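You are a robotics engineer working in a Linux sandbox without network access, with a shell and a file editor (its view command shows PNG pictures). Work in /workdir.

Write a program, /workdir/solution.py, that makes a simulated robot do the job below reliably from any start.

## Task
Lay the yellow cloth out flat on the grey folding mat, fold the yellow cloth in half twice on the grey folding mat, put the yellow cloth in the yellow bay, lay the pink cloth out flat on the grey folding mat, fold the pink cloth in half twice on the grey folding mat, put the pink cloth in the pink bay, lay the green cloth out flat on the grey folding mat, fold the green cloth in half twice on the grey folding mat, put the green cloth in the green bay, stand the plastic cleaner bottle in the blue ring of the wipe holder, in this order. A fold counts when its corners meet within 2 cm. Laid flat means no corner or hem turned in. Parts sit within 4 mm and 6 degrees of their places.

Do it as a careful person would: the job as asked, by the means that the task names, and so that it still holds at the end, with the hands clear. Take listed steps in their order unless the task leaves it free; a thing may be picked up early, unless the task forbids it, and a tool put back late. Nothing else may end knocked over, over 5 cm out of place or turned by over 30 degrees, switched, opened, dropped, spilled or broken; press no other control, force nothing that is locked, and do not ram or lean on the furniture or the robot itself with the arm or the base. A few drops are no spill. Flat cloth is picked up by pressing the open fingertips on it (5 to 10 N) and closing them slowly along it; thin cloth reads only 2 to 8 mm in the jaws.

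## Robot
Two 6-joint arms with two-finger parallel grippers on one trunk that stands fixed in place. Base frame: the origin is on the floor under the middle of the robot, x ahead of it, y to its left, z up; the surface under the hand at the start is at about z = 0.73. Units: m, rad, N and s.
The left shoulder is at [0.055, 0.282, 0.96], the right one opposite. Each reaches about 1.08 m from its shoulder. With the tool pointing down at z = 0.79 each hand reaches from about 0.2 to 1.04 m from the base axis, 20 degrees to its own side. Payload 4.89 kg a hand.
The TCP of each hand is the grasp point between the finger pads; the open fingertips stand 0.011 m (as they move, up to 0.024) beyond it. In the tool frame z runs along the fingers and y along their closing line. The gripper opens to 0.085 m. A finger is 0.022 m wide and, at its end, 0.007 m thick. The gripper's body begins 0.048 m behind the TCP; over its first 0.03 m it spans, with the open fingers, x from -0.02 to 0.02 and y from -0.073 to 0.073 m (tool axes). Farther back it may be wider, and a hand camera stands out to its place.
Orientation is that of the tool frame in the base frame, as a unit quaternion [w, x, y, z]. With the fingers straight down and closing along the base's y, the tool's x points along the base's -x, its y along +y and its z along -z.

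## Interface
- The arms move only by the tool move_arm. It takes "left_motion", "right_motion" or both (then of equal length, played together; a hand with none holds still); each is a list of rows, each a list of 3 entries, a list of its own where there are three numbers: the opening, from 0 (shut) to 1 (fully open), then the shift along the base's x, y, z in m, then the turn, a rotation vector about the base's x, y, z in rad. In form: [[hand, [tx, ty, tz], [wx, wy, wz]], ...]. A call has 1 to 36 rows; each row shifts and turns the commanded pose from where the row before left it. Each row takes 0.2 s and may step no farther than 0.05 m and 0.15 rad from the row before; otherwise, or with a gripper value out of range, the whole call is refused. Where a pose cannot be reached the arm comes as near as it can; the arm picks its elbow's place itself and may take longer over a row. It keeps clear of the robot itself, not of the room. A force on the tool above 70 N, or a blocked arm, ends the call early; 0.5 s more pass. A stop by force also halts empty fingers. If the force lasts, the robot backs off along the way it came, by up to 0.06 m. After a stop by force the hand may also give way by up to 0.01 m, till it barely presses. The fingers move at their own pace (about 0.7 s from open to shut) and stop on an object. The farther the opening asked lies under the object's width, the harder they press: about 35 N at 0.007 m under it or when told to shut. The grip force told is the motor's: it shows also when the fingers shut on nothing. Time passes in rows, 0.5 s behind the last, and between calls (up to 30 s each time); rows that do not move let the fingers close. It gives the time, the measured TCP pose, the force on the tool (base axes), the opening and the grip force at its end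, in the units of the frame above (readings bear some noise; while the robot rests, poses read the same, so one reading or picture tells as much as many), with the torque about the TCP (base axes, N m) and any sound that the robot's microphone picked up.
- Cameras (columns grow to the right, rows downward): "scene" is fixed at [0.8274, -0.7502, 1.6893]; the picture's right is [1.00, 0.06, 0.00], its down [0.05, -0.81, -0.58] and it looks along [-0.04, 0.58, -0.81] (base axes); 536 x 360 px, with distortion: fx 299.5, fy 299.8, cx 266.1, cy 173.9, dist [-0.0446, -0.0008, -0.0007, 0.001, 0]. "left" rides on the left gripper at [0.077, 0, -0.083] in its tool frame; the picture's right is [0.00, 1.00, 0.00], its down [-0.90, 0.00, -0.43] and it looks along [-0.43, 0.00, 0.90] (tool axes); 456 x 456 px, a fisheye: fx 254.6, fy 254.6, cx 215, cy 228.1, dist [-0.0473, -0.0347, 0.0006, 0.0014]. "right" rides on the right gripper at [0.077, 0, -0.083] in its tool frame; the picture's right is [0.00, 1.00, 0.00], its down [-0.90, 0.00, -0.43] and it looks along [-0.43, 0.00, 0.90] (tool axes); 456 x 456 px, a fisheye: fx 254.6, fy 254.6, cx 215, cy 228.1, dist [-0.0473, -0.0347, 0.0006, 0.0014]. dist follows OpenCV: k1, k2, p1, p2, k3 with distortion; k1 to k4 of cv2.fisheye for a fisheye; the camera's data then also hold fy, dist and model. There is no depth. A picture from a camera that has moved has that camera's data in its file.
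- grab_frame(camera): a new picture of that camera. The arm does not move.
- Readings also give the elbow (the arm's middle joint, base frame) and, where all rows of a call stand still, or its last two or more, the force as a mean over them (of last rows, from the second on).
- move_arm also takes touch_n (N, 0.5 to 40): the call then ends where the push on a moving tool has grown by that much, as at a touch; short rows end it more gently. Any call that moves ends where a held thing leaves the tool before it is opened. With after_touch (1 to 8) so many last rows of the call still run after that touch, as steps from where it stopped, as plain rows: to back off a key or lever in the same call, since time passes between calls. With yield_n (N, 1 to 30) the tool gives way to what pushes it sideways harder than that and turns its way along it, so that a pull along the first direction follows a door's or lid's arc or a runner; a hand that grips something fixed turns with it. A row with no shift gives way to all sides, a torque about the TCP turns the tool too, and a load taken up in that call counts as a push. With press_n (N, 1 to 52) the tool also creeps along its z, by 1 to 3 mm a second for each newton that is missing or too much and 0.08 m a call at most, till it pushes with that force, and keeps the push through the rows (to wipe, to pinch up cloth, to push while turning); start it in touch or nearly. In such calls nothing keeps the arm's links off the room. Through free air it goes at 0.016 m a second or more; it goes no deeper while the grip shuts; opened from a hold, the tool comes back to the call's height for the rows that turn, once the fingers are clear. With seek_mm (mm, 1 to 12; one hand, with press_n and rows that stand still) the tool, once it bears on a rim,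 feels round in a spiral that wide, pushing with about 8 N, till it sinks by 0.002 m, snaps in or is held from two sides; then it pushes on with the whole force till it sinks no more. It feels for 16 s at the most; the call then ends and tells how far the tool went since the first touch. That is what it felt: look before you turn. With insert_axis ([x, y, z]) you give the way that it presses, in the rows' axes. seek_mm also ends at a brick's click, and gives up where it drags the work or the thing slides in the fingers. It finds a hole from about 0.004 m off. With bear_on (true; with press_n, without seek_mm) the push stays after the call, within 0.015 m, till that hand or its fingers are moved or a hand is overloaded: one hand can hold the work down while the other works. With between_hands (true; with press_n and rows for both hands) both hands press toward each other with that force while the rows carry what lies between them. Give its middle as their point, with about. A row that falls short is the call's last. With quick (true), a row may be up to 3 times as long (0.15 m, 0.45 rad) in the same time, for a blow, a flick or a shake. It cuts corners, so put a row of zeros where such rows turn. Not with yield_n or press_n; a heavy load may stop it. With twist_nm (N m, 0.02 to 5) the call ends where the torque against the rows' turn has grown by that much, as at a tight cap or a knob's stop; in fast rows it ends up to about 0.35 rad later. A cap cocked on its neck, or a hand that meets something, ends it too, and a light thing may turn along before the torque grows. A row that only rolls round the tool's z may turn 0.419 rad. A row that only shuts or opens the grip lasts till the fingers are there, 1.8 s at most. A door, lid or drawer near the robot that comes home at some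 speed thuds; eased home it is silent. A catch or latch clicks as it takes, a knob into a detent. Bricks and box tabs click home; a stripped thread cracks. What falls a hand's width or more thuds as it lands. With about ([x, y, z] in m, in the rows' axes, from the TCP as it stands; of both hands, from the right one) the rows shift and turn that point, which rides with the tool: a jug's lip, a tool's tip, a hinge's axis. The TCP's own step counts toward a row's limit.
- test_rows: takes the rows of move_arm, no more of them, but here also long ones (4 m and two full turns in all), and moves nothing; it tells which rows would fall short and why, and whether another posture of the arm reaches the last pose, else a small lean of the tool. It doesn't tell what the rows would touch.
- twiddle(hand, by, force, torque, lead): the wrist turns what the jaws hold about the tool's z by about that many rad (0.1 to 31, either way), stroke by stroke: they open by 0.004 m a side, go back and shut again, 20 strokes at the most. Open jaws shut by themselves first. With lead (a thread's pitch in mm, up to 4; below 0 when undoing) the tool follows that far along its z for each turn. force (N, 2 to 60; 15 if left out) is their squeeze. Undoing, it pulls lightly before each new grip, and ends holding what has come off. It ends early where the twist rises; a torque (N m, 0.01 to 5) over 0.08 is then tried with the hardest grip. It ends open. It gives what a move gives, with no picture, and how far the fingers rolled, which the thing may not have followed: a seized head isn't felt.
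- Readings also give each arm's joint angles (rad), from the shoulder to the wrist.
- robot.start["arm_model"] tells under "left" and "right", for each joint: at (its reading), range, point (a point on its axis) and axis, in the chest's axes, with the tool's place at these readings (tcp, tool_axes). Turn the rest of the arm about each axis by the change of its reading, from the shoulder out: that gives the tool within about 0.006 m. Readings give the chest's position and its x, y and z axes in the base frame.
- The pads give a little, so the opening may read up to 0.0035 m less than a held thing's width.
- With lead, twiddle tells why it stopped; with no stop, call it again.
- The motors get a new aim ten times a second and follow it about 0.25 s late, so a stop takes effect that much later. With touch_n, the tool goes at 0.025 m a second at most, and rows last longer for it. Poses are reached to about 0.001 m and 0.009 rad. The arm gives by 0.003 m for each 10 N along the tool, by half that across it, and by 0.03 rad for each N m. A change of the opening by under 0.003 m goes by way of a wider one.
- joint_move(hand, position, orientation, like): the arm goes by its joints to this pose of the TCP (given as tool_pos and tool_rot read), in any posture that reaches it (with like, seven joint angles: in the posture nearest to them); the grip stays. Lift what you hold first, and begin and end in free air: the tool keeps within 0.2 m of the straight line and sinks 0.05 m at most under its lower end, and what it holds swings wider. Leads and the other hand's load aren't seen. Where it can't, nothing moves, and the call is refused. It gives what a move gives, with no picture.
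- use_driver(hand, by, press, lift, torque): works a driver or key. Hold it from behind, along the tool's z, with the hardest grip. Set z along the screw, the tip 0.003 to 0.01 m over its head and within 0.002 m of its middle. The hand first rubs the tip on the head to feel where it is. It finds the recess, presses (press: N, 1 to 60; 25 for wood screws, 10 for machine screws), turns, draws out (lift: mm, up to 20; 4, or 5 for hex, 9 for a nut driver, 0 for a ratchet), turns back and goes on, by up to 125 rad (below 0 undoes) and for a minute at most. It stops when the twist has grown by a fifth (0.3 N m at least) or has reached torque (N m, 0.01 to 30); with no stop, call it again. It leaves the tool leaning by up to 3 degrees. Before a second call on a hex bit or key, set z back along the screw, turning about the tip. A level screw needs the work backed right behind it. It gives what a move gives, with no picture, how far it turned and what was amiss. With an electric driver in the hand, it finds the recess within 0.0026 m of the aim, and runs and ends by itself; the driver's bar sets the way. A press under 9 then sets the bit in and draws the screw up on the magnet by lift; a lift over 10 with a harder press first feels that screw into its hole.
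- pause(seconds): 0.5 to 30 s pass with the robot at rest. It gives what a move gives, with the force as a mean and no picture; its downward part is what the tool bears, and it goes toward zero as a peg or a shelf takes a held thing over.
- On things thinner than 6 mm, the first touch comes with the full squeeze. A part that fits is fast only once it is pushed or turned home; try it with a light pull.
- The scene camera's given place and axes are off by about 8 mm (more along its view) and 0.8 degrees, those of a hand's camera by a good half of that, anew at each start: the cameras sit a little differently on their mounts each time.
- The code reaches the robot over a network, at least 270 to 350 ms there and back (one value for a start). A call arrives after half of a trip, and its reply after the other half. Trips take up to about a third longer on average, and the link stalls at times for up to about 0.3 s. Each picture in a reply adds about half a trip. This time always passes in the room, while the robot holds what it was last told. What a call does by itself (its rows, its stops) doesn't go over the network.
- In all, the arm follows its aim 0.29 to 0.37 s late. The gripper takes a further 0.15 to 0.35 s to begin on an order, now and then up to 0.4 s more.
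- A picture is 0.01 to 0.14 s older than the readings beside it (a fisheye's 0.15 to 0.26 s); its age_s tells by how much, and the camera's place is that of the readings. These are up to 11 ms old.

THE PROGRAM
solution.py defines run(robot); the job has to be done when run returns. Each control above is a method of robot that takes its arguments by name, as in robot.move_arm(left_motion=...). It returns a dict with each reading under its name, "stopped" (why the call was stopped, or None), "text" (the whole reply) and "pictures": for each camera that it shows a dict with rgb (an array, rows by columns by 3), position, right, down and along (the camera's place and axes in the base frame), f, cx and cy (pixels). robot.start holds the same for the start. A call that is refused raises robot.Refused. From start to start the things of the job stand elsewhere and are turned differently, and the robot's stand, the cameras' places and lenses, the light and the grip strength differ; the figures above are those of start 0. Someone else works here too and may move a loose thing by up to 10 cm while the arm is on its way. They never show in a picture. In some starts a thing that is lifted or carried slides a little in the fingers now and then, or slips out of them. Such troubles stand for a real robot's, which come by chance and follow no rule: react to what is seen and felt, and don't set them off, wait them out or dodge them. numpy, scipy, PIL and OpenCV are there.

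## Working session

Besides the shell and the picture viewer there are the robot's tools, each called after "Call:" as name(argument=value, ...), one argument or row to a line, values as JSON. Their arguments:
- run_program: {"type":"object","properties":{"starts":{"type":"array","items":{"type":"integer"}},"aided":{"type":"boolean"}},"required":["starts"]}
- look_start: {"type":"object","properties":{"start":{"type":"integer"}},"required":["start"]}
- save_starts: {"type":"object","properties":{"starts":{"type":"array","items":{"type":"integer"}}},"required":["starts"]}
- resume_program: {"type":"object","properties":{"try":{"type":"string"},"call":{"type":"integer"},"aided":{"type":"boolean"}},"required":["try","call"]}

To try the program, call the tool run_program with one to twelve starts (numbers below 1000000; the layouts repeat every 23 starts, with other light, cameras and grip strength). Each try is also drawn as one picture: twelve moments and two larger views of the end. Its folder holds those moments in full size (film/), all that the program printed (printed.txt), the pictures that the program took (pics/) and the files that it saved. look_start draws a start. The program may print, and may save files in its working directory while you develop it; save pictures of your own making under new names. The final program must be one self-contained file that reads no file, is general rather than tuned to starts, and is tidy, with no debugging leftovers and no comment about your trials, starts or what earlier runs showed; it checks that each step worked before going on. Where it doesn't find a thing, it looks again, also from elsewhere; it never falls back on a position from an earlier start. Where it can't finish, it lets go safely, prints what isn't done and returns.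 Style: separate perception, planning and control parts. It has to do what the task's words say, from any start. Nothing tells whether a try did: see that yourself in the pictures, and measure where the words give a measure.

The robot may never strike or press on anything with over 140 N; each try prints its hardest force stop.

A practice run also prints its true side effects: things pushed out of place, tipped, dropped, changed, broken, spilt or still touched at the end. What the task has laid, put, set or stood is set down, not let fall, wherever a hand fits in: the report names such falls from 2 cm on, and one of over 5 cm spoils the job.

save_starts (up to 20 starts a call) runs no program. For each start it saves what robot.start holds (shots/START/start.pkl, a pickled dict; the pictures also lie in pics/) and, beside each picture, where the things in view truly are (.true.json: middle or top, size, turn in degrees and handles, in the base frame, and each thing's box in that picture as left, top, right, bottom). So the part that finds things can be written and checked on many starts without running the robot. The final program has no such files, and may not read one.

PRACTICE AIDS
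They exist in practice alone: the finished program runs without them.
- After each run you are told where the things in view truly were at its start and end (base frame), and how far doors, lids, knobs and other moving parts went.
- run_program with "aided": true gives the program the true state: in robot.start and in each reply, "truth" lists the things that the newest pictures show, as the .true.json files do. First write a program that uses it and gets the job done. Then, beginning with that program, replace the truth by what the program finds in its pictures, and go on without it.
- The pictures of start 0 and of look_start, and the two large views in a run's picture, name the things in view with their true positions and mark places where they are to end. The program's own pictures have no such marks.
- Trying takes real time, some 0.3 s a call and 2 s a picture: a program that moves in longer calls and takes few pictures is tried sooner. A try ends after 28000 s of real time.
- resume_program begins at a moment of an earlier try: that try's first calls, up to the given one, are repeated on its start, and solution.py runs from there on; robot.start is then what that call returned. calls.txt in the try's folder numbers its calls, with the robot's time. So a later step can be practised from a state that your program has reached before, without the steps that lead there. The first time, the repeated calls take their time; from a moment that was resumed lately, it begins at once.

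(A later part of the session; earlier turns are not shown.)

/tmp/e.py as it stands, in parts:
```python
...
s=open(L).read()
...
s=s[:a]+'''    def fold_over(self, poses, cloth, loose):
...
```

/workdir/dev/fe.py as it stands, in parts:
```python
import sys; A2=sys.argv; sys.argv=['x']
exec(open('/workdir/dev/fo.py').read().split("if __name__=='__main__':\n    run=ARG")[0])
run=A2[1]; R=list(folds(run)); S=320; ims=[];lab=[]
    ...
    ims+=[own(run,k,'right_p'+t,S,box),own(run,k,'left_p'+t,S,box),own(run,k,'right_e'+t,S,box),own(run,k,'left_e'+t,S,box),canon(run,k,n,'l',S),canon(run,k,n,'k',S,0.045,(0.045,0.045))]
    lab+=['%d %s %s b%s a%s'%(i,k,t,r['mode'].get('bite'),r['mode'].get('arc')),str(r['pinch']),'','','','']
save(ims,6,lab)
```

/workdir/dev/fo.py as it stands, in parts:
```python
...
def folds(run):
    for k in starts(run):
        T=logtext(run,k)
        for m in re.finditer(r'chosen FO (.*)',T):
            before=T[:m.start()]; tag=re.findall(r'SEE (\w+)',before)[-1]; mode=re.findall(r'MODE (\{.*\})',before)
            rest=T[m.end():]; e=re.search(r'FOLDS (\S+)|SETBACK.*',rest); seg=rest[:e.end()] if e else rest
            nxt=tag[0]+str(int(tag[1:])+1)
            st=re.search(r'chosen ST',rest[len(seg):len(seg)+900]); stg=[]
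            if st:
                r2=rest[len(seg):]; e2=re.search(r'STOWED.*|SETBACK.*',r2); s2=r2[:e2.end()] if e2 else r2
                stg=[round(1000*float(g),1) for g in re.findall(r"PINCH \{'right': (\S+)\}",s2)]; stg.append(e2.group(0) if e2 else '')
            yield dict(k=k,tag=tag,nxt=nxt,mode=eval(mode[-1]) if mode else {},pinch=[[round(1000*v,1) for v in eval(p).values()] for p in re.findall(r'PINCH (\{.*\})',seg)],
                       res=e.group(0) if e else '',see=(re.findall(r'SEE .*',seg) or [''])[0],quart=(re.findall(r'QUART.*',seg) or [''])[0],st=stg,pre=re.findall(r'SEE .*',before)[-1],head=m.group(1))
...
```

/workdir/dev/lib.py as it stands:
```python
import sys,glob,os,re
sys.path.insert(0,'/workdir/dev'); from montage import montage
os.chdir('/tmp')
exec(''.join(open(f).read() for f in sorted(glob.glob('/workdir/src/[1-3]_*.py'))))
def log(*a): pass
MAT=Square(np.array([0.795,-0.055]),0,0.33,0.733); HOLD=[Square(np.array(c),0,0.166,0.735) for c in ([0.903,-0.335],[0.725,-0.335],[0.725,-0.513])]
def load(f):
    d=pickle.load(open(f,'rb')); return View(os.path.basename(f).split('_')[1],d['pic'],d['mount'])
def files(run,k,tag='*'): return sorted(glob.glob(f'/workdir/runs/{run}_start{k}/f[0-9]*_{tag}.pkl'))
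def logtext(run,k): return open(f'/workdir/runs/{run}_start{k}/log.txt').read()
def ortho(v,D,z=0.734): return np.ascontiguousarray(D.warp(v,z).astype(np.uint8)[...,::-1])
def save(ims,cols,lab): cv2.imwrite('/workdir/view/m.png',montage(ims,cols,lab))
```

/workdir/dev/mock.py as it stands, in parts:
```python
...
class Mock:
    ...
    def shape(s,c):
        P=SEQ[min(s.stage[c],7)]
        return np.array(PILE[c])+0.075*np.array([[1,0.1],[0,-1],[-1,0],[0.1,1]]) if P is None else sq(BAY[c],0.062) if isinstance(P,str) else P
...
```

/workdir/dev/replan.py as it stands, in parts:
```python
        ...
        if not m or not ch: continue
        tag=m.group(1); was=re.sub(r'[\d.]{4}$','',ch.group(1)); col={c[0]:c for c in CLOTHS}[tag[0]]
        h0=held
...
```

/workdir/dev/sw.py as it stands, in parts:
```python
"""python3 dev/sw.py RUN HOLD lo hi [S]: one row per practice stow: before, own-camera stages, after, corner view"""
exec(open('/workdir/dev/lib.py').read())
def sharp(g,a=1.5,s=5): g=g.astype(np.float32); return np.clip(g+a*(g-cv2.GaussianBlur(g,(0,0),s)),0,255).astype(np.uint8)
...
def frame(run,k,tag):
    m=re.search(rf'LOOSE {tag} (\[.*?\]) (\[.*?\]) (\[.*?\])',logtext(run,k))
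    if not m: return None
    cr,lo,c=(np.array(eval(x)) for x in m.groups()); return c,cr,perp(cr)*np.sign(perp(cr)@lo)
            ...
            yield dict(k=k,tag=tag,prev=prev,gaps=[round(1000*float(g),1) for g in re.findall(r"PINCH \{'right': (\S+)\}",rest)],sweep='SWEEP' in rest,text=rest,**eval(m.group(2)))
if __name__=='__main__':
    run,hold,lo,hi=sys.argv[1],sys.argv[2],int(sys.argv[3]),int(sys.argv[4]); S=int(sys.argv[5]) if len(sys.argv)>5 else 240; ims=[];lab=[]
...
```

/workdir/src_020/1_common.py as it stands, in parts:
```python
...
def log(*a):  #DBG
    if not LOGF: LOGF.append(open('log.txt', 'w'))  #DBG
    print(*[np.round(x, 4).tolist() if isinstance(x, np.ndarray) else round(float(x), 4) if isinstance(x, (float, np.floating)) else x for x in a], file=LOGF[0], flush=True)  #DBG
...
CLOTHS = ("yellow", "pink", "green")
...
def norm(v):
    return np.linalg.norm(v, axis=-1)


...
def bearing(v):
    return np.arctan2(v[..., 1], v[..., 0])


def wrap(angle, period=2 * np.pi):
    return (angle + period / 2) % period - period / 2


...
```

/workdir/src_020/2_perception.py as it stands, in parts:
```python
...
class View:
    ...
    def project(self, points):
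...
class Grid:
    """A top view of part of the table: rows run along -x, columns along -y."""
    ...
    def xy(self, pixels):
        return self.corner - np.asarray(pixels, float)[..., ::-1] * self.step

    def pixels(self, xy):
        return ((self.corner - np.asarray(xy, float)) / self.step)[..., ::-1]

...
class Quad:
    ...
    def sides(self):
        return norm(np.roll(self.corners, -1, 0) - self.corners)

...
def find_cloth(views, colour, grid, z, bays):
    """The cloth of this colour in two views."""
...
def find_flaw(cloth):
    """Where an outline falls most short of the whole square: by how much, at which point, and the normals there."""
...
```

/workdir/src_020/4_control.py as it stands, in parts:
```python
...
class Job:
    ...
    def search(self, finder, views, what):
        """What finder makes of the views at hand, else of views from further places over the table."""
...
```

View /workdir/view/m.png

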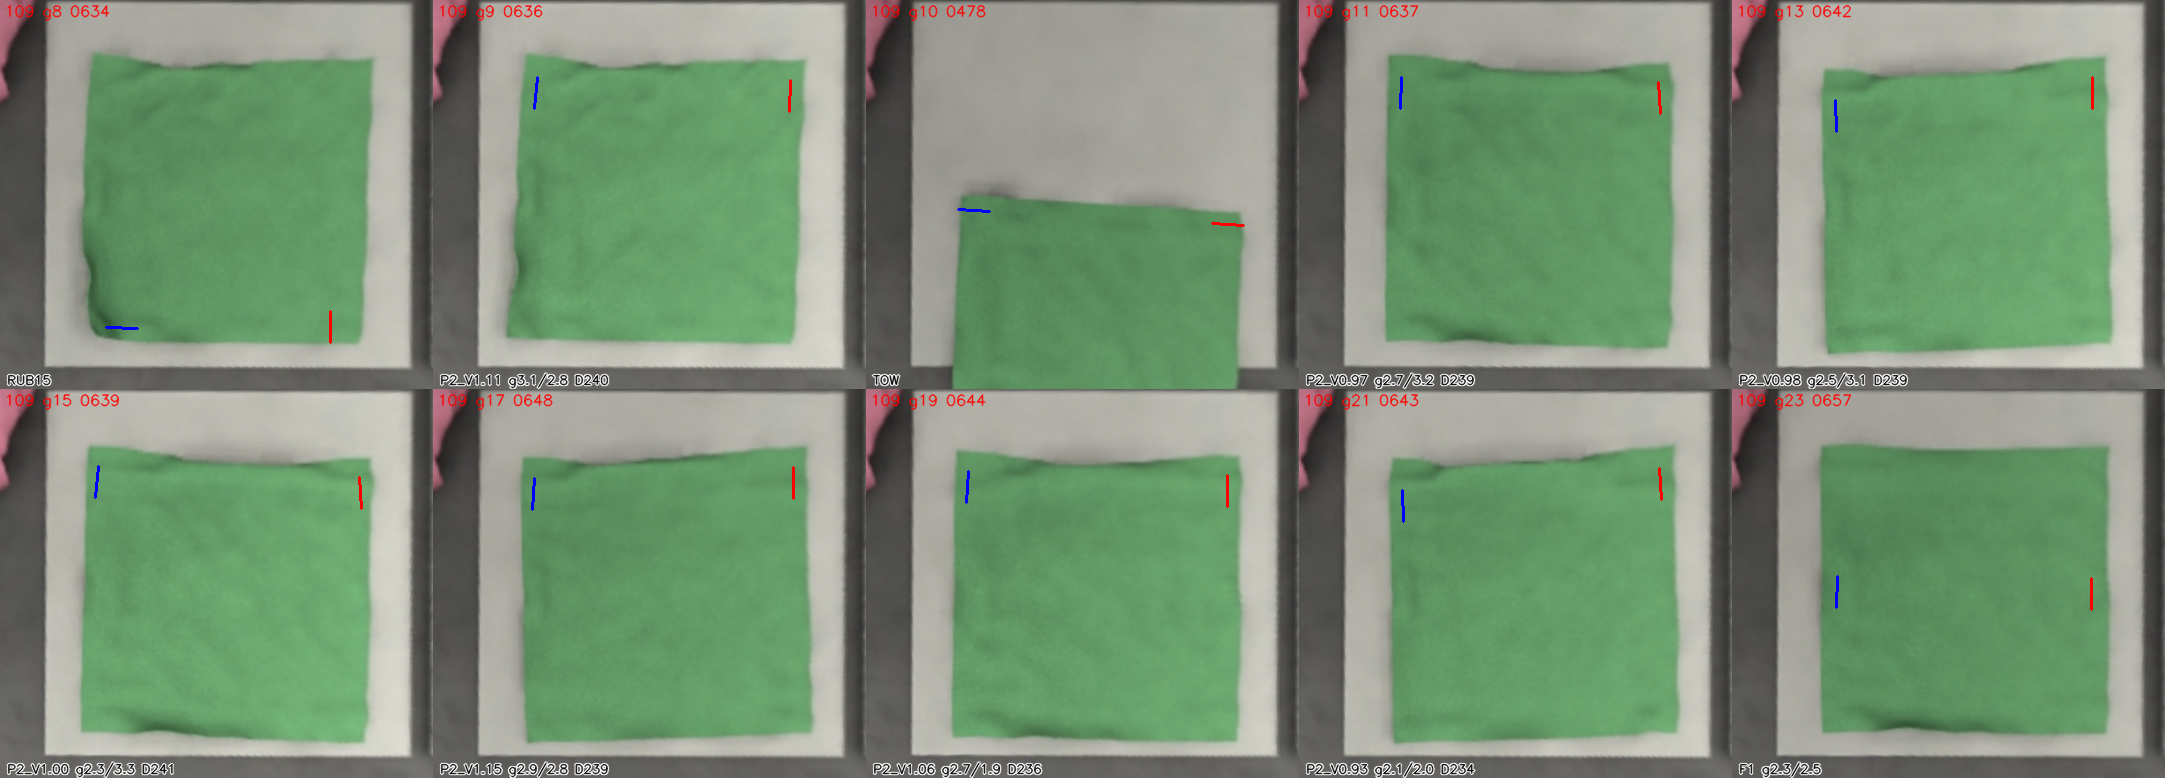

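```bash
cd /workdir && cat > dev/tows.py <<'EOF'
exec(open('/workdir/dev/lib.py').read())
from collections import Counter
import multiprocessing as mp
def cloth_at(run,k,tag):
    F=files(run,k,'*_'+tag); F=[f for f in F if 'scene' not in f][:2]
    col={c[0]:c for c in CLOTHS}[tag[0]]
    return find_cloth([load(f) for f in F],col,Grid(np.array([0.785,-0.055]),0.25,0.001),0.733,dict(zip(CLOTHS,HOLD)))
def goes(run,k):
    T=logtext(run,k); out=[]
    for seg in T.split('\nSEE ')[1:]:
        tag=seg.split()[0]; ch=re.search(r'chosen (\S+) (\{.*\})',seg); fo=re.search(r'FOLDS (\S+)',seg)
        out.append(dict(run=run,k=k,tag=tag,kind=re.sub(r'[\d.]{4}$','',ch.group(1)) if ch else '',grips=eval(ch.group(2)) if ch else {},folds=fo.group(1) if fo else '',bad='SETBACK' in seg))
    return out
def one(a):
    run,k=a; G=goes(run,k); res=[]
    for i,g in enumerate(G[:-1]):
        if g['kind']=='TOW' and i>0:
            p=G[i-1]; n=G[i+1]; where=''
            if n['folds']!='0':
                try:
                    c=cloth_at(run,k,n['tag']); d,xy,ns=find_flaw(c); s=sum(ns)
                    where=('far' if s[0]>0.6 else 'near' if s[0]<-0.6 else 'side')+('C' if len(ns)==2 else 'H')+'%d'%(1000*d)
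                except Exception as e: where='?'
            line=np.array(p['grips']['left'][0])-p['grips']['right'][0] if len(p['grips'])==2 else np.array([0,1.])
            res.append(dict(run=run,k=k,tag=g['tag'],drape=p['kind'],turn=round(float(abs(wrap(bearing(line)-np.pi/2))),1),again=i>2 and (G[i-2]['kind']=='TOW' or G[i-2]['kind'].startswith('RUB')),ok=n['folds']=='0',where=where,nxt=n['kind'],nxtok=i+2<len(G) and G[i+2]['folds']=='0'))
    return res
if __name__=='__main__':
    A=[(r,int(d.split('start')[1])) for r in sys.argv[1:] for d in sorted(glob.glob(f'/workdir/runs/{r}_start*'))]
    R=[x for r in mp.Pool(2).map(one,A) for x in r]; pickle.dump(R,open('/tmp/tows.pkl','wb'))
    for key in ('drape','again'): print(key,{v:(sum(r['ok'] for r in R if r[key]==v),sum(r[key]==v for r in R)) for v in {r[key] for r in R}})
    print(Counter(re.sub(r'\d','',r['where']) for r in R))
    last=None
    for r in R:
        if not r['ok'] or r['again']: print(r['run'],r['k'],r['tag'],r['drape'],r['turn'],'again' if r['again'] else '','OK' if r['ok'] else r['where'],r['nxt'],r['nxtok'] if r['nxt'].startswith('RUB') else '')
EOF
time python3 dev/tows.py 016 018 019 020
```

```text
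drape {'P2_D': (43, 87), 'TOW': (0, 3), 'P2_V': (65, 170)}
again {False: (76, 151), True: (32, 109)}
Counter({'': 108, 'nearC': 84, 'farC': 48, 'farH': 20})
016 59 y4 P2_V 0.1  farH46 TOW 
016 59 y5 TOW 0.1  nearC49 P2_V 
016 59 y20 P2_V 0.0 again nearC14 RUB14 True
016 59 y38 P2_D 0.0  nearC5 P2_V 
016 59 y40 P2_V 0.0 again OK F1 
016 59 y47 P2_D 0.2  nearC24 RUB25 True
016 59 y59 P2_D 0.0  farC8 P2_V 
016 59 y61 P2_V 0.1 again OK F1 
016 59 y72 P2_D 0.0  nearC13 RUB13 True
016 60 y7 P2_D 0.1  farH12 P2_V 
016 60 y9 P2_V 0.1 again nearC5 RUB11 True
016 60 y35 P2_D 0.2  nearC18 RUB19 False
016 60 y38 P2_V 0.0 again farC5 P2_V 
016 60 y40 P2_V 0.0 again OK F1 
016 60 p54 P2_V 0.1  farC11 P2_V 
016 60 p56 P2_V 0.0 again nearC11 RUB11 False
016 60 p59 P2_V 0.0 again OK F1 
016 60 p66 P2_D 0.4  nearC14 RUB14 True
016 60 p78 P2_D 0.3  farH15 P2_V 
016 60 p80 P2_V 0.0 again nearC11 RUB11 True
016 61 y3 P2_V 0.3  nearC6 RUB7 True
016 61 y51 P2_D 0.1  nearC11 RUB11 False
016 61 y55 P2_V 0.0 again farC11 P2_V 
016 61 y57 P2_V 0.0 again nearC11 RUB11 False
016 61 y61 P2_V 0.0 again farC11 P2_V 
016 61 y63 P2_V 0.0 again nearC11 RUB11 False
016 61 y67 P2_V 0.0 again farC11 P2_V 
016 61 y69 P2_V 0.0 again nearC11 RUB11 False
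016 61 y72 P2_V 0.0 again farC11 P2_V 
016 61 y74 P2_V 0.0 again nearC11 RUB11 False
016 61 y78 P2_V 0.0 again farC11 P2_V 
016 61 y80 P2_V 0.0 again nearC11 RUB11 False
016 61 y83 P2_V 0.0 again farC11 P2_V 
016 62 y22 P2_V 0.0 again OK F1 
016 62 y44 P2_D 0.3  nearC17 RUB18 False
016 62 y47 P2_V 0.1 again nearC11 RUB12 False
016 62 y50 P2_V 0.0 again nearC11 RUB11 False
016 62 y53 P2_V 0.0 again farH11 P1_ 
016 62 y56 P2_D 0.2  farH12 P2_V 
016 62 y58 P2_V 0.0 again OK F1 
016 62 y66 P2_D 0.2  nearC12 RUB13 False
016 62 y70 P2_V 0.1 again nearC6 P2_V 
016 62 y72 P2_V 0.1 again OK F1 
016 63 y19 P2_V 0.1  nearC12 RUB12 True
016 63 y28 P2_V 0.1  farC16 P2_V 
016 63 y30 P2_V 0.0 again nearC18 RUB19 False
016 63 y33 P2_V 0.1 again nearC11 RUB11 True
016 64 y4 P2_D 0.1  nearC7 RUB8 True
016 64 y16 P2_D 0.5  nearC11 RUB12 True
016 64 y23 P2_D 0.1  nearC11 RUB11 False
016 64 y27 P2_V 0.0 again OK F1 
016 64 y34 P2_V 0.1  nearC11 RUB11 True
016 64 y43 P2_D 0.5  farC16 P1_ 
016 64 y46 P2_D 0.1  farC12 P2_V 
016 64 y48 P2_V 0.0 again nearC5 RUB11 True
016 64 y58 P2_V 0.2  farC11 P2_V 
016 64 y60 P2_V 0.0 again nearC11 RUB11 False
016 64 y63 P2_V 0.0 again OK F1 
016 64 y72 P2_D 0.0  farH11 P2_V 
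016 64 y74 P2_V 0.0 again OK F1 
016 64 y83 P2_D 0.2  nearC12 RUB13 False
016 65 y19 P2_V 0.1  farC11 P2_V 
016 65 y21 P2_V 0.0 again OK F1 
016 65 y33 P2_D 0.1 again farC25 P1_ 
016 65 y36 P2_D 0.2  farC14 P2_V 
016 65 y38 P2_V 0.0 again farC11 P2_V 
016 65 y40 P2_V 0.0 again farC11 P2_V 
016 65 y42 P2_V 0.0 again OK F1 
016 65 y54 P2_V 0.0  farC17 RUB18 False
016 65 y57 P2_V 0.0 again OK F1 
016 65 y66 P2_D 0.2  nearC6 RUB6 True
016 65 y78 P2_D 0.2  farH9 P2_V 
016 65 y80 P2_V 0.0 again OK F1 
016 66 y73 P2_D 0.1  nearC16 RUB16 True
016 66 y83 P2_D 0.1  nearC11 RUB11 False
016 67 y5 P2_D 0.0  nearC18 RUB19 True
016 67 y14 P2_D 0.1  nearC8 RUB8 True
016 67 y21 P2_V 0.5  nearC13 RUB14 True
016 67 y35 P2_D 0.1  farC22 P2_V 
016 67 y37 P2_V 0.1 again OK F1 
016 67 y52 P2_D 0.1  farC17 P2_V 
016 67 y54 P2_V 0.0 again farC12 P2_V 
016 67 y56 P2_V 0.1 again farC19 P2_V 
016 67 y58 P2_V 0.0 again nearC13 RUB13 False
016 67 y62 P2_V 0.0 again farH13 P2_V 
016 67 y64 P2_V 0.0 again nearC41 TOW 
016 67 y65 TOW 0.0  nearC12 RUB13 False
016 67 y69 P2_V 0.0 again farH12 P2_V 
016 67 y71 P2_V 0.0 again nearC11 RUB11 False
016 67 y75 P2_V 0.0 again farH13 P2_V 
016 67 y77 P2_V 0.1 again nearC11 RUB11 False
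016 67 y81 P2_V 0.0 again farH14 P2_V 
016 67 y83 P2_V 0.0 again nearC11 RUB11 False
016 68 y5 P2_D 0.1  farC11 P2_V 
016 68 y7 P2_V 0.0 again OK F1 
016 68 y17 P2_V 0.1  farC11 P2_V 
016 68 y19 P2_V 0.0 again nearC11 RUB12 True
016 68 y33 P2_V 0.1  nearC10 P2_V 
016 68 y35 P2_V 0.2 again OK F1 
016 68 y49 P2_D 0.1  nearC11 RUB11 True
016 68 y66 P2_V 0.4  nearC24 RUB24 False
016 68 y69 P2_V 0.0 again nearC23 RUB23 False
016 68 y73 P2_V 0.0 again farC27 TOW 
016 68 y74 TOW 0.1  nearC21 RUB22 False
016 69 y13 P2_D 0.1  nearC11 RUB11 False
016 69 y16 P2_V 0.0 again nearC11 RUB11 False
016 69 y20 P2_V 0.0 again farC11 P2_V 
016 69 y22 P2_V 0.0 again nearC16 RUB17 False
016 69 y26 P2_V 0.0 again farC13 P2_V 
016 69 y28 P2_V 0.1 again farC19 P2_V 
016 69 y30 P2_V 0.1 again farC14 P2_V 
016 69 y32 P2_V 0.0 again farC19 P2_V 
016 69 y34 P2_V 0.1 again farC18 P2_V 
016 69 y36 P2_V 0.0 again nearC15 RUB15 False
016 69 y40 P2_V 0.1 again farH20 P2_V 
016 69 y42 P2_V 0.1 again OK F1 
016 69 y52 P2_V 0.0  nearC16 RUB18 False
016 69 y55 P2_V 0.1 again farC13 P2_V 
016 69 y57 P2_V 0.0 again nearC14 RUB18 False
016 69 y61 P2_V 0.0 again farC12 P2_V 
016 69 y63 P2_V 0.2 again farC10 P2_V 
016 69 y65 P2_V 0.1 again farH12 P2_V 
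016 69 y67 P2_V 0.0 again OK F1 
016 69 y73 P2_D 0.1  nearC10 RUB11 False
016 70 y15 P2_V 0.3  farC44 P2_V 
016 70 y17 P2_V 0.3 again nearC16 RUB16 False
016 70 y20 P2_V 0.0 again OK F1 
016 70 y30 P2_V 0.3  nearC11 RUB11 False
016 70 y33 P2_V 0.0 again farC11 P2_V 
016 70 y35 P2_V 0.0 again nearC12 RUB12 False
016 70 y38 P2_V 0.0 again farC11 P2_V 
016 70 y40 P2_V 0.0 again nearC11 P2_V 
016 70 y42 P2_V 0.0 again farC11 P2_V 
016 70 y44 P2_V 0.0 again nearC11 P2_V 
016 70 y46 P2_V 0.0 again farC11 P2_V 
016 70 y48 P2_V 0.0 again nearC11 P2_V 
016 70 y50 P2_V 0.0 again nearC11 RUB11 False
016 70 y53 P2_V 0.0 again OK F1 
016 70 y65 P2_V 0.2  farC11 P2_V 
016 70 y67 P2_V 0.0 again OK F1 
016 70 y75 P2_V 0.0  nearC11 RUB11 True
018 83 g5 P2_D 0.7  farC11 RUB11 True
018 83 g15 P2_D 0.1  nearC11 RUB11 True
018 85 g15 P2_D 0.1 again OK F1 
018 87 g10 P2_D 0.2 again OK F1 
018 87 g16 P2_V 0.1  nearC9 RUB9 True
018 89 p13 P2_D 0.0  nearC11 RUB11 True
018 90 y7 P2_D 0.2  nearC14 RUB15 False
018 90 y10 P2_V 0.0 again OK F1 
018 91 y15 P2_V 0.1  nearC9 RUB10 False
018 93 y4 P2_D 0.0  nearC11 RUB11 True
018 93 y16 P2_D 0.1  farH9 P2_V 
018 93 y18 P2_V 0.1 again OK F1 
018 94 p17 P2_V 0.2  farC11 RUB11 True
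018 94 p24 P2_V 0.1  farC12 RUB13 False
019 100 p14 P2_V 0.4  farC11 RUB12 False
019 100 p17 P2_V 0.0 again nearC11 RUB11 True
019 101 y5 P2_V 0.0  nearC11 RUB11 True
019 101 y18 P2_D 0.0 again nearC13 RUB13 True
019 102 p12 P2_V 0.0  nearC11 RUB11 True
019 103 p5 P2_D 0.1 again OK F1 
019 106 g14 P2_D 0.0  nearC9 P2_V 
019 106 g16 P2_V 0.1 again nearC11 RUB11 True
019 95 g18 P2_D 0.1 again OK F1 
019 99 y6 P2_D 0.0 again nearC12 RUB12 True
019 99 y19 P2_V 0.0  farC11 RUB12 False
020 107 p5 P2_V 0.2  nearC3 P2_V 
020 107 p7 P2_V 0.1 again OK F1 
020 108 g15 P2_V 0.2  farC11 RUB11 False
020 108 g18 P2_V 0.0 again OK F1 
020 109 g7 P2_V 0.2  nearC14 RUB15 False
020 109 g10 P2_V 0.0 again farH10 P2_V 
020 109 g12 P2_V 0.0 again farH9 P2_V 
020 109 g14 P2_V 0.1 again farH10 P2_V 
020 109 g16 P2_V 0.0 again farH8 P2_V 
020 109 g18 P2_V 0.0 again farH10 P2_V 
020 109 g20 P2_V 0.0 again farH9 P2_V 
020 109 g22 P2_V 0.1 again OK F1 
020 110 y5 P2_D 0.1 again OK F1 
020 110 p13 P2_D 0.0  nearC31 RUB31 False
020 113 p3 P2_D 0.5  nearC12 RUB13 False
020 113 p7 P2_V 0.0 again nearC11 RUB11 True
020 114 p18 P2_V 0.2  farC11 RUB12 True
020 115 g17 P2_V 0.0  nearC20 RUB21 True
real	0m4.844s
user	0m8.110s
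sys	0m0.791s
```

```bash
cd /workdir && cat > dev/fl.py <<'EOF'
import sys; A2=sys.argv; sys.argv=['x']
exec(open('/workdir/dev/tows.py').read().split("if __name__")[0])
def sharp(g,a=1.0,s=5): g=g.astype(np.float32); return np.clip(g+a*(g-cv2.GaussianBlur(g,(0,0),s)),0,255).astype(np.uint8)
ims=[];lab=[]
for a in A2[1:]:
    run,k,tags=a.split(':')
    for tag in tags.split(','):
        c=cloth_at(run,k,tag); d,xy,ns=find_flaw(c); F=[f for f in files(run,k,'*_'+tag) if 'scene' not in f][:2]
        v=min(map(load,F),key=lambda v:norm(v.place[:2]-xy))
        D=Grid(xy-0.015*sum(ns),0.035,0.0003); im=sharp(ortho(v,D))
        cv2.polylines(im,[np.round(D.pixels(c.quad.corners)).astype(np.int32)],True,(255,0,0),1)
        q=c.quad; ims.append(im); lab.append('%s %s g%.0f s%.0f b%d m%.0f'%(k,tag,1000*q.gaps.max(),1000*q.stray,sum(map(c.is_blunt,q.corners)),1000*q.sides.min()))
save(ims,8,lab)
EOF
python3 dev/fl.py 016:61:y52,y53,y56,y58,y59,y62,y64,y65 016:70:y31,y32,y34,y36,y37,y39,y41,y43 016:69:y14,y15,y17,y21,y23,y27,y29,y31 016:67:y53,y55,y57,y59,y63,y70,y72,y73 020:108:g16,g17 020:113:p4,p5,p6,p8 019:99:y20,y21
```

```text
(no output)
```

View /workdir/view/m.png

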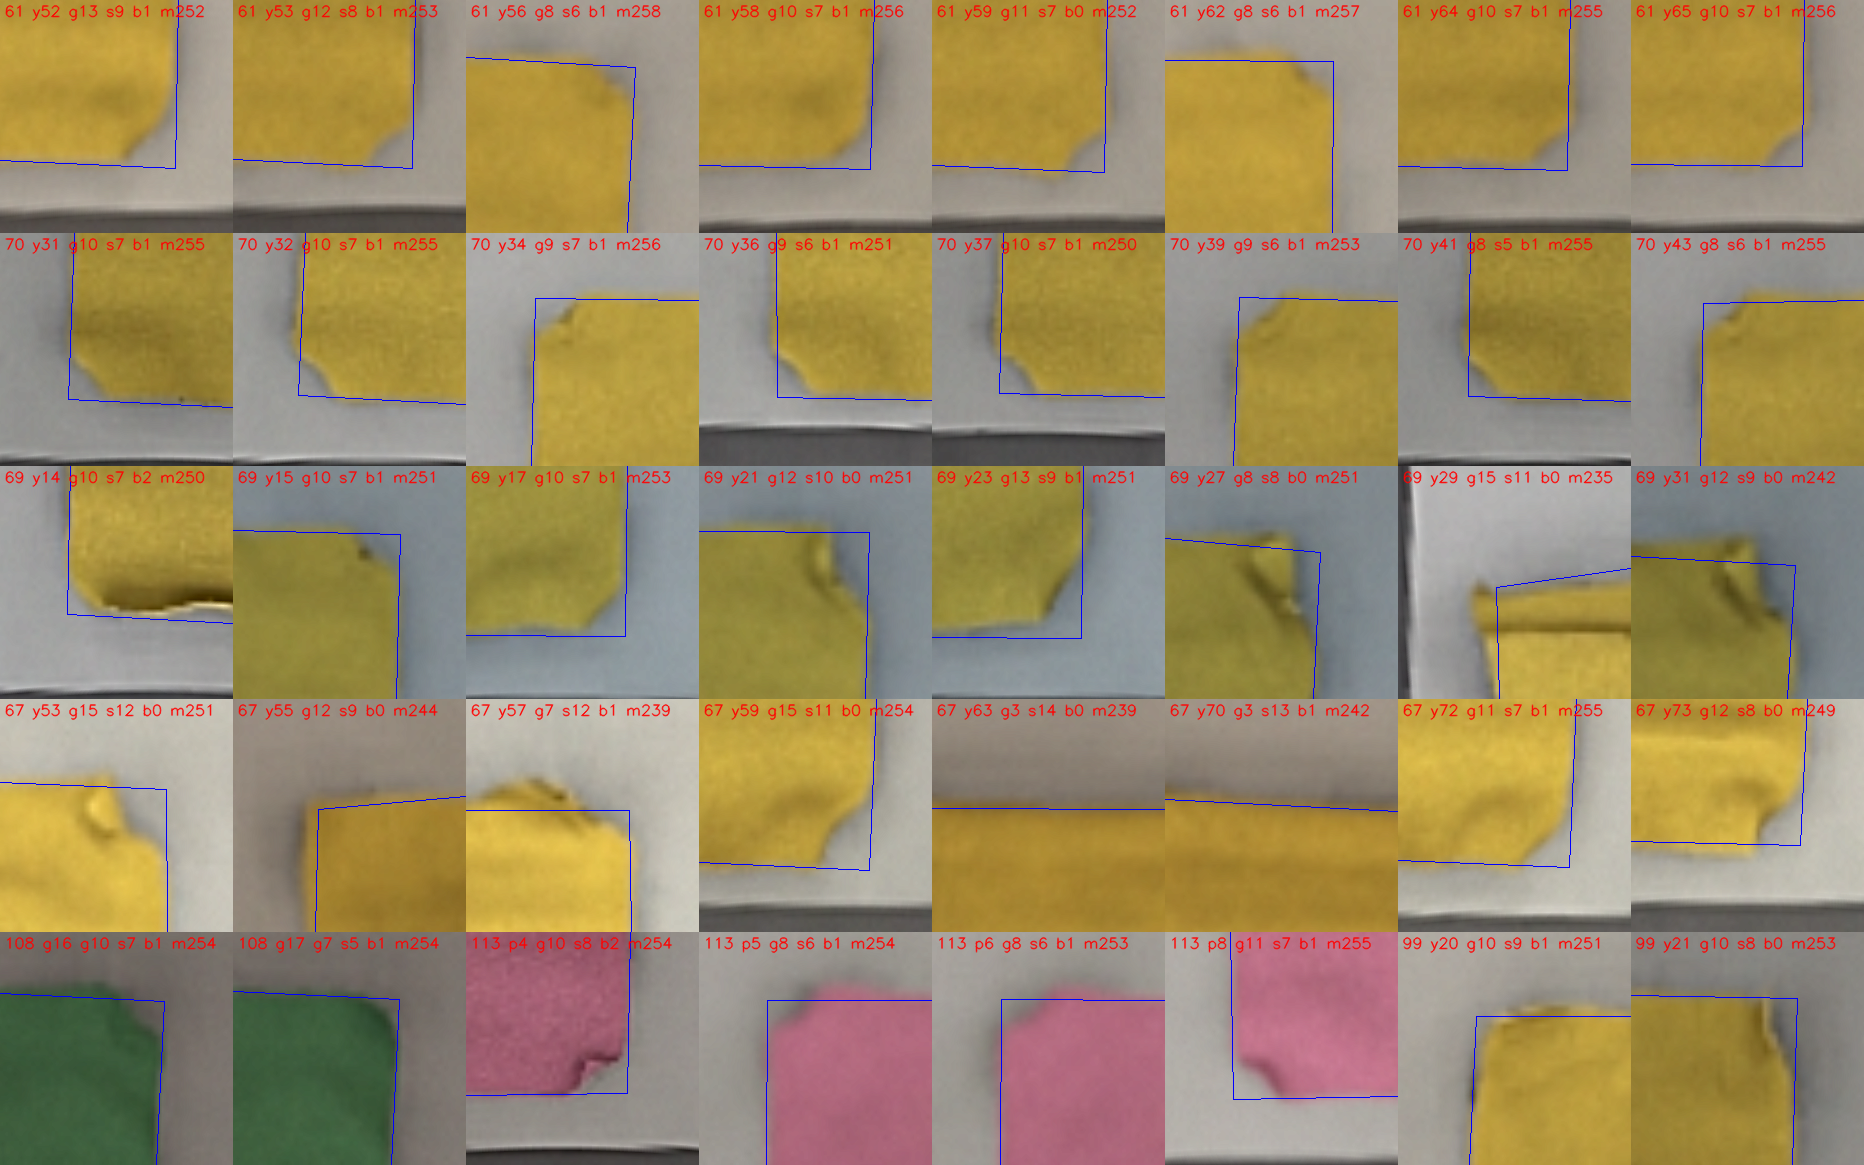

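```bash
cd /workdir && cat > dev/em.py <<'EOF'
import sys; A2=sys.argv; sys.argv=['x']
exec(open('/workdir/dev/fo.py').read().split("if __name__=='__main__':\n    run=ARG")[0])
def raw(run,k,tag,half=0.085,step=0.0005):
    F=files(run,k,'*_l'+('bay' if 'x' in tag else 'mat')+tag); fr=frame(run,k,tag)
    if not F or fr is None: return None
    c,cr,side=fr; v=load(F[0]); u=np.arange(-half,half,step); xy=c-u[:,None,None]*cr-u[None,:,None]*side
    return cv2.remap(v.rgb,v.project(np.dstack([xy,np.full(xy.shape[:2],0.74)])).astype(np.float32),None,cv2.INTER_CUBIC)
def edges(im):
    L=np.log(im.astype(np.float32).sum(2)+10)
    g=cv2.GaussianBlur(L,(0,0),1.6); gx=cv2.Sobel(g,cv2.CV_32F,1,0,scale=1/8); gy=cv2.Sobel(g,cv2.CV_32F,0,1,scale=1/8)
    return np.hypot(gx,gy)*2      # per mm
if __name__=='__main__':
    run=A2[1]; R=list(folds(run)); ims=[];lab=[]; S=240
    for i,r in enumerate(R):
        for t in ([r['nxt']] if A2[2]=='mat' else [r['nxt']+'x1']):
            im=raw(run,r['k'],t)
            if im is None: continue
            e=edges(im); ims+=[cv2.resize(sharp(im[...,::-1]),(S,S)),cv2.resize(cv2.applyColorMap(np.clip(e/0.15*255,0,255).astype(np.uint8),cv2.COLORMAP_TURBO),(S,S))]; lab+=['%d %s %s'%(i,r['k'],t),'']
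    save(ims,8,lab)
EOF
python3 dev/em.py 020 mat
```

```text
(no output)
```

View /workdir/view/m.png

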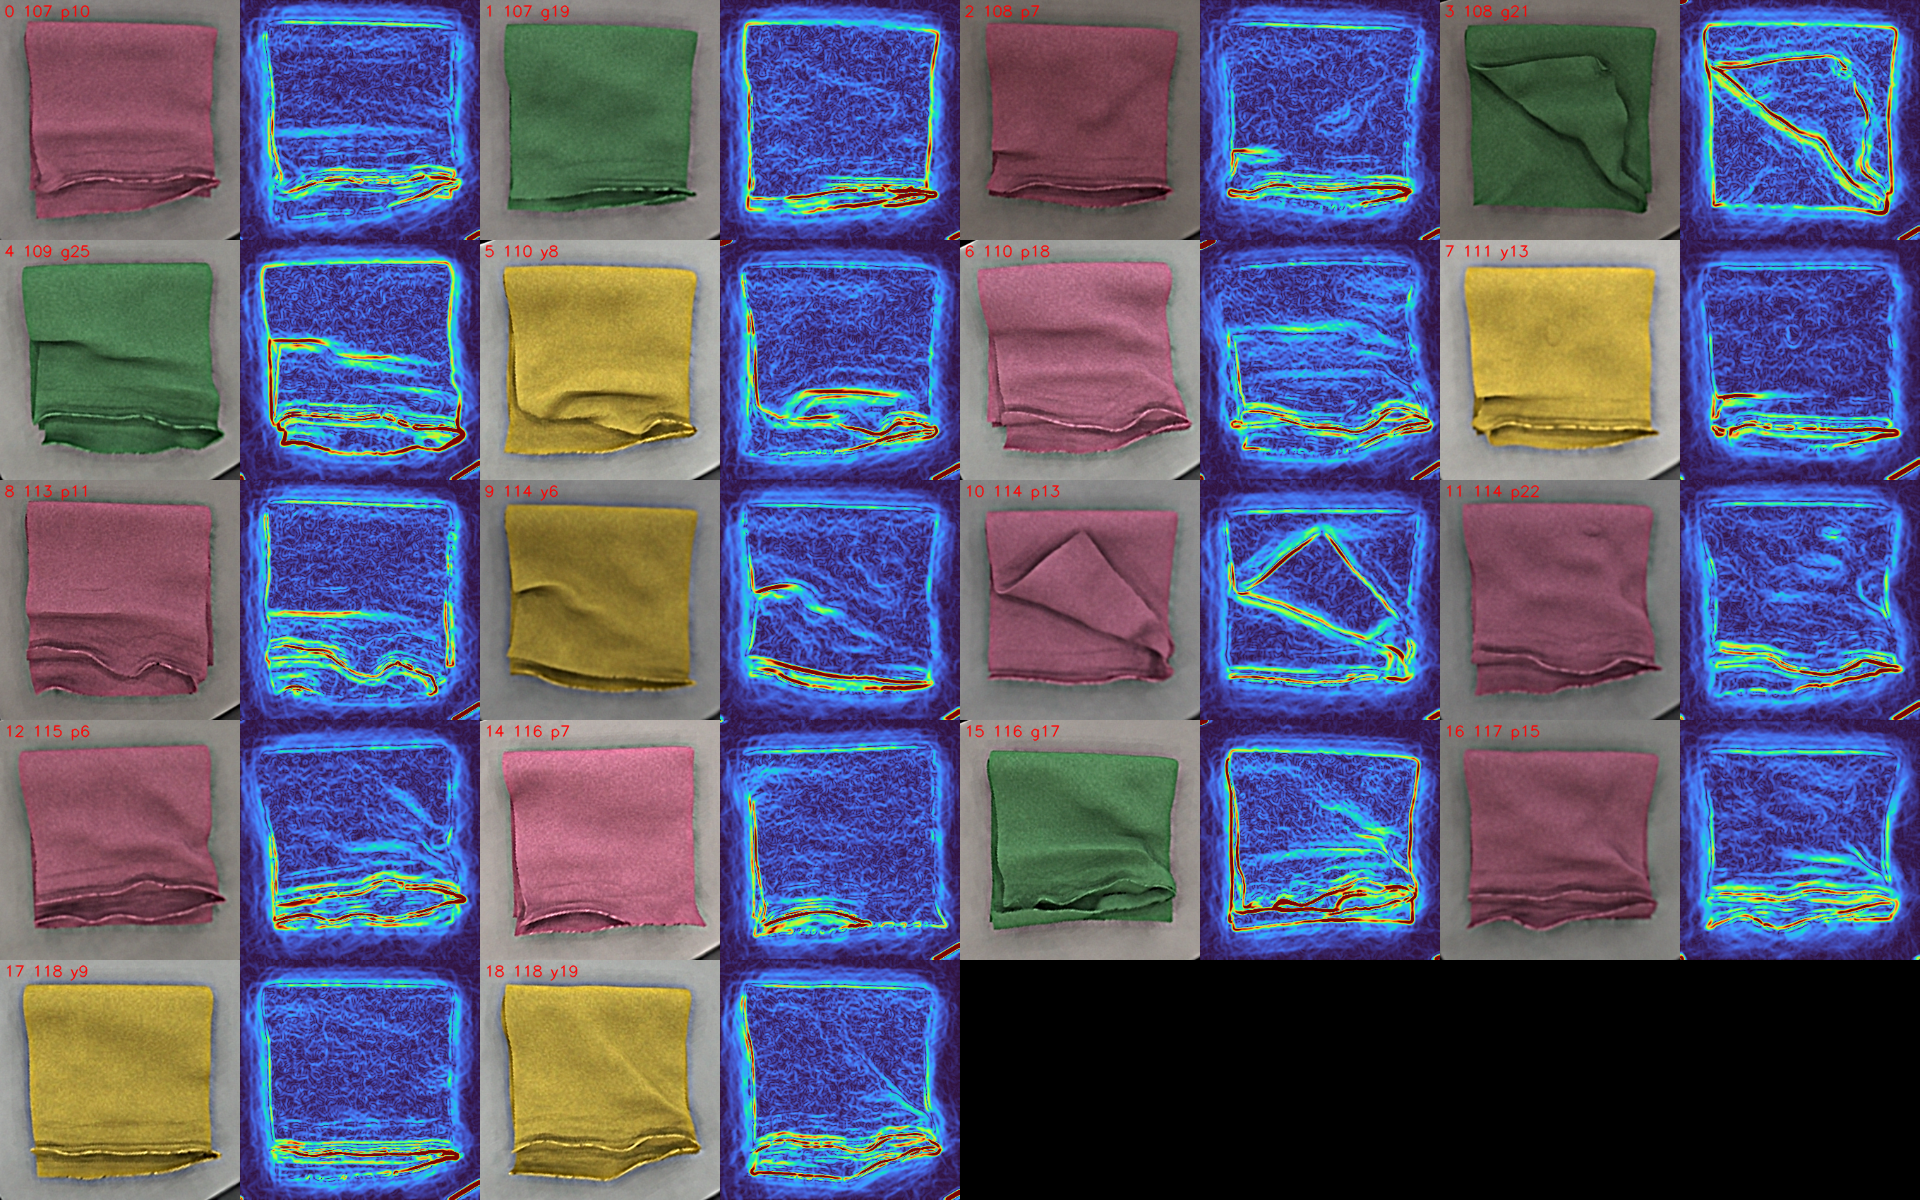

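```bash
cd /workdir && python3 dev/em.py 020 bay
```

```text
(no output)
```

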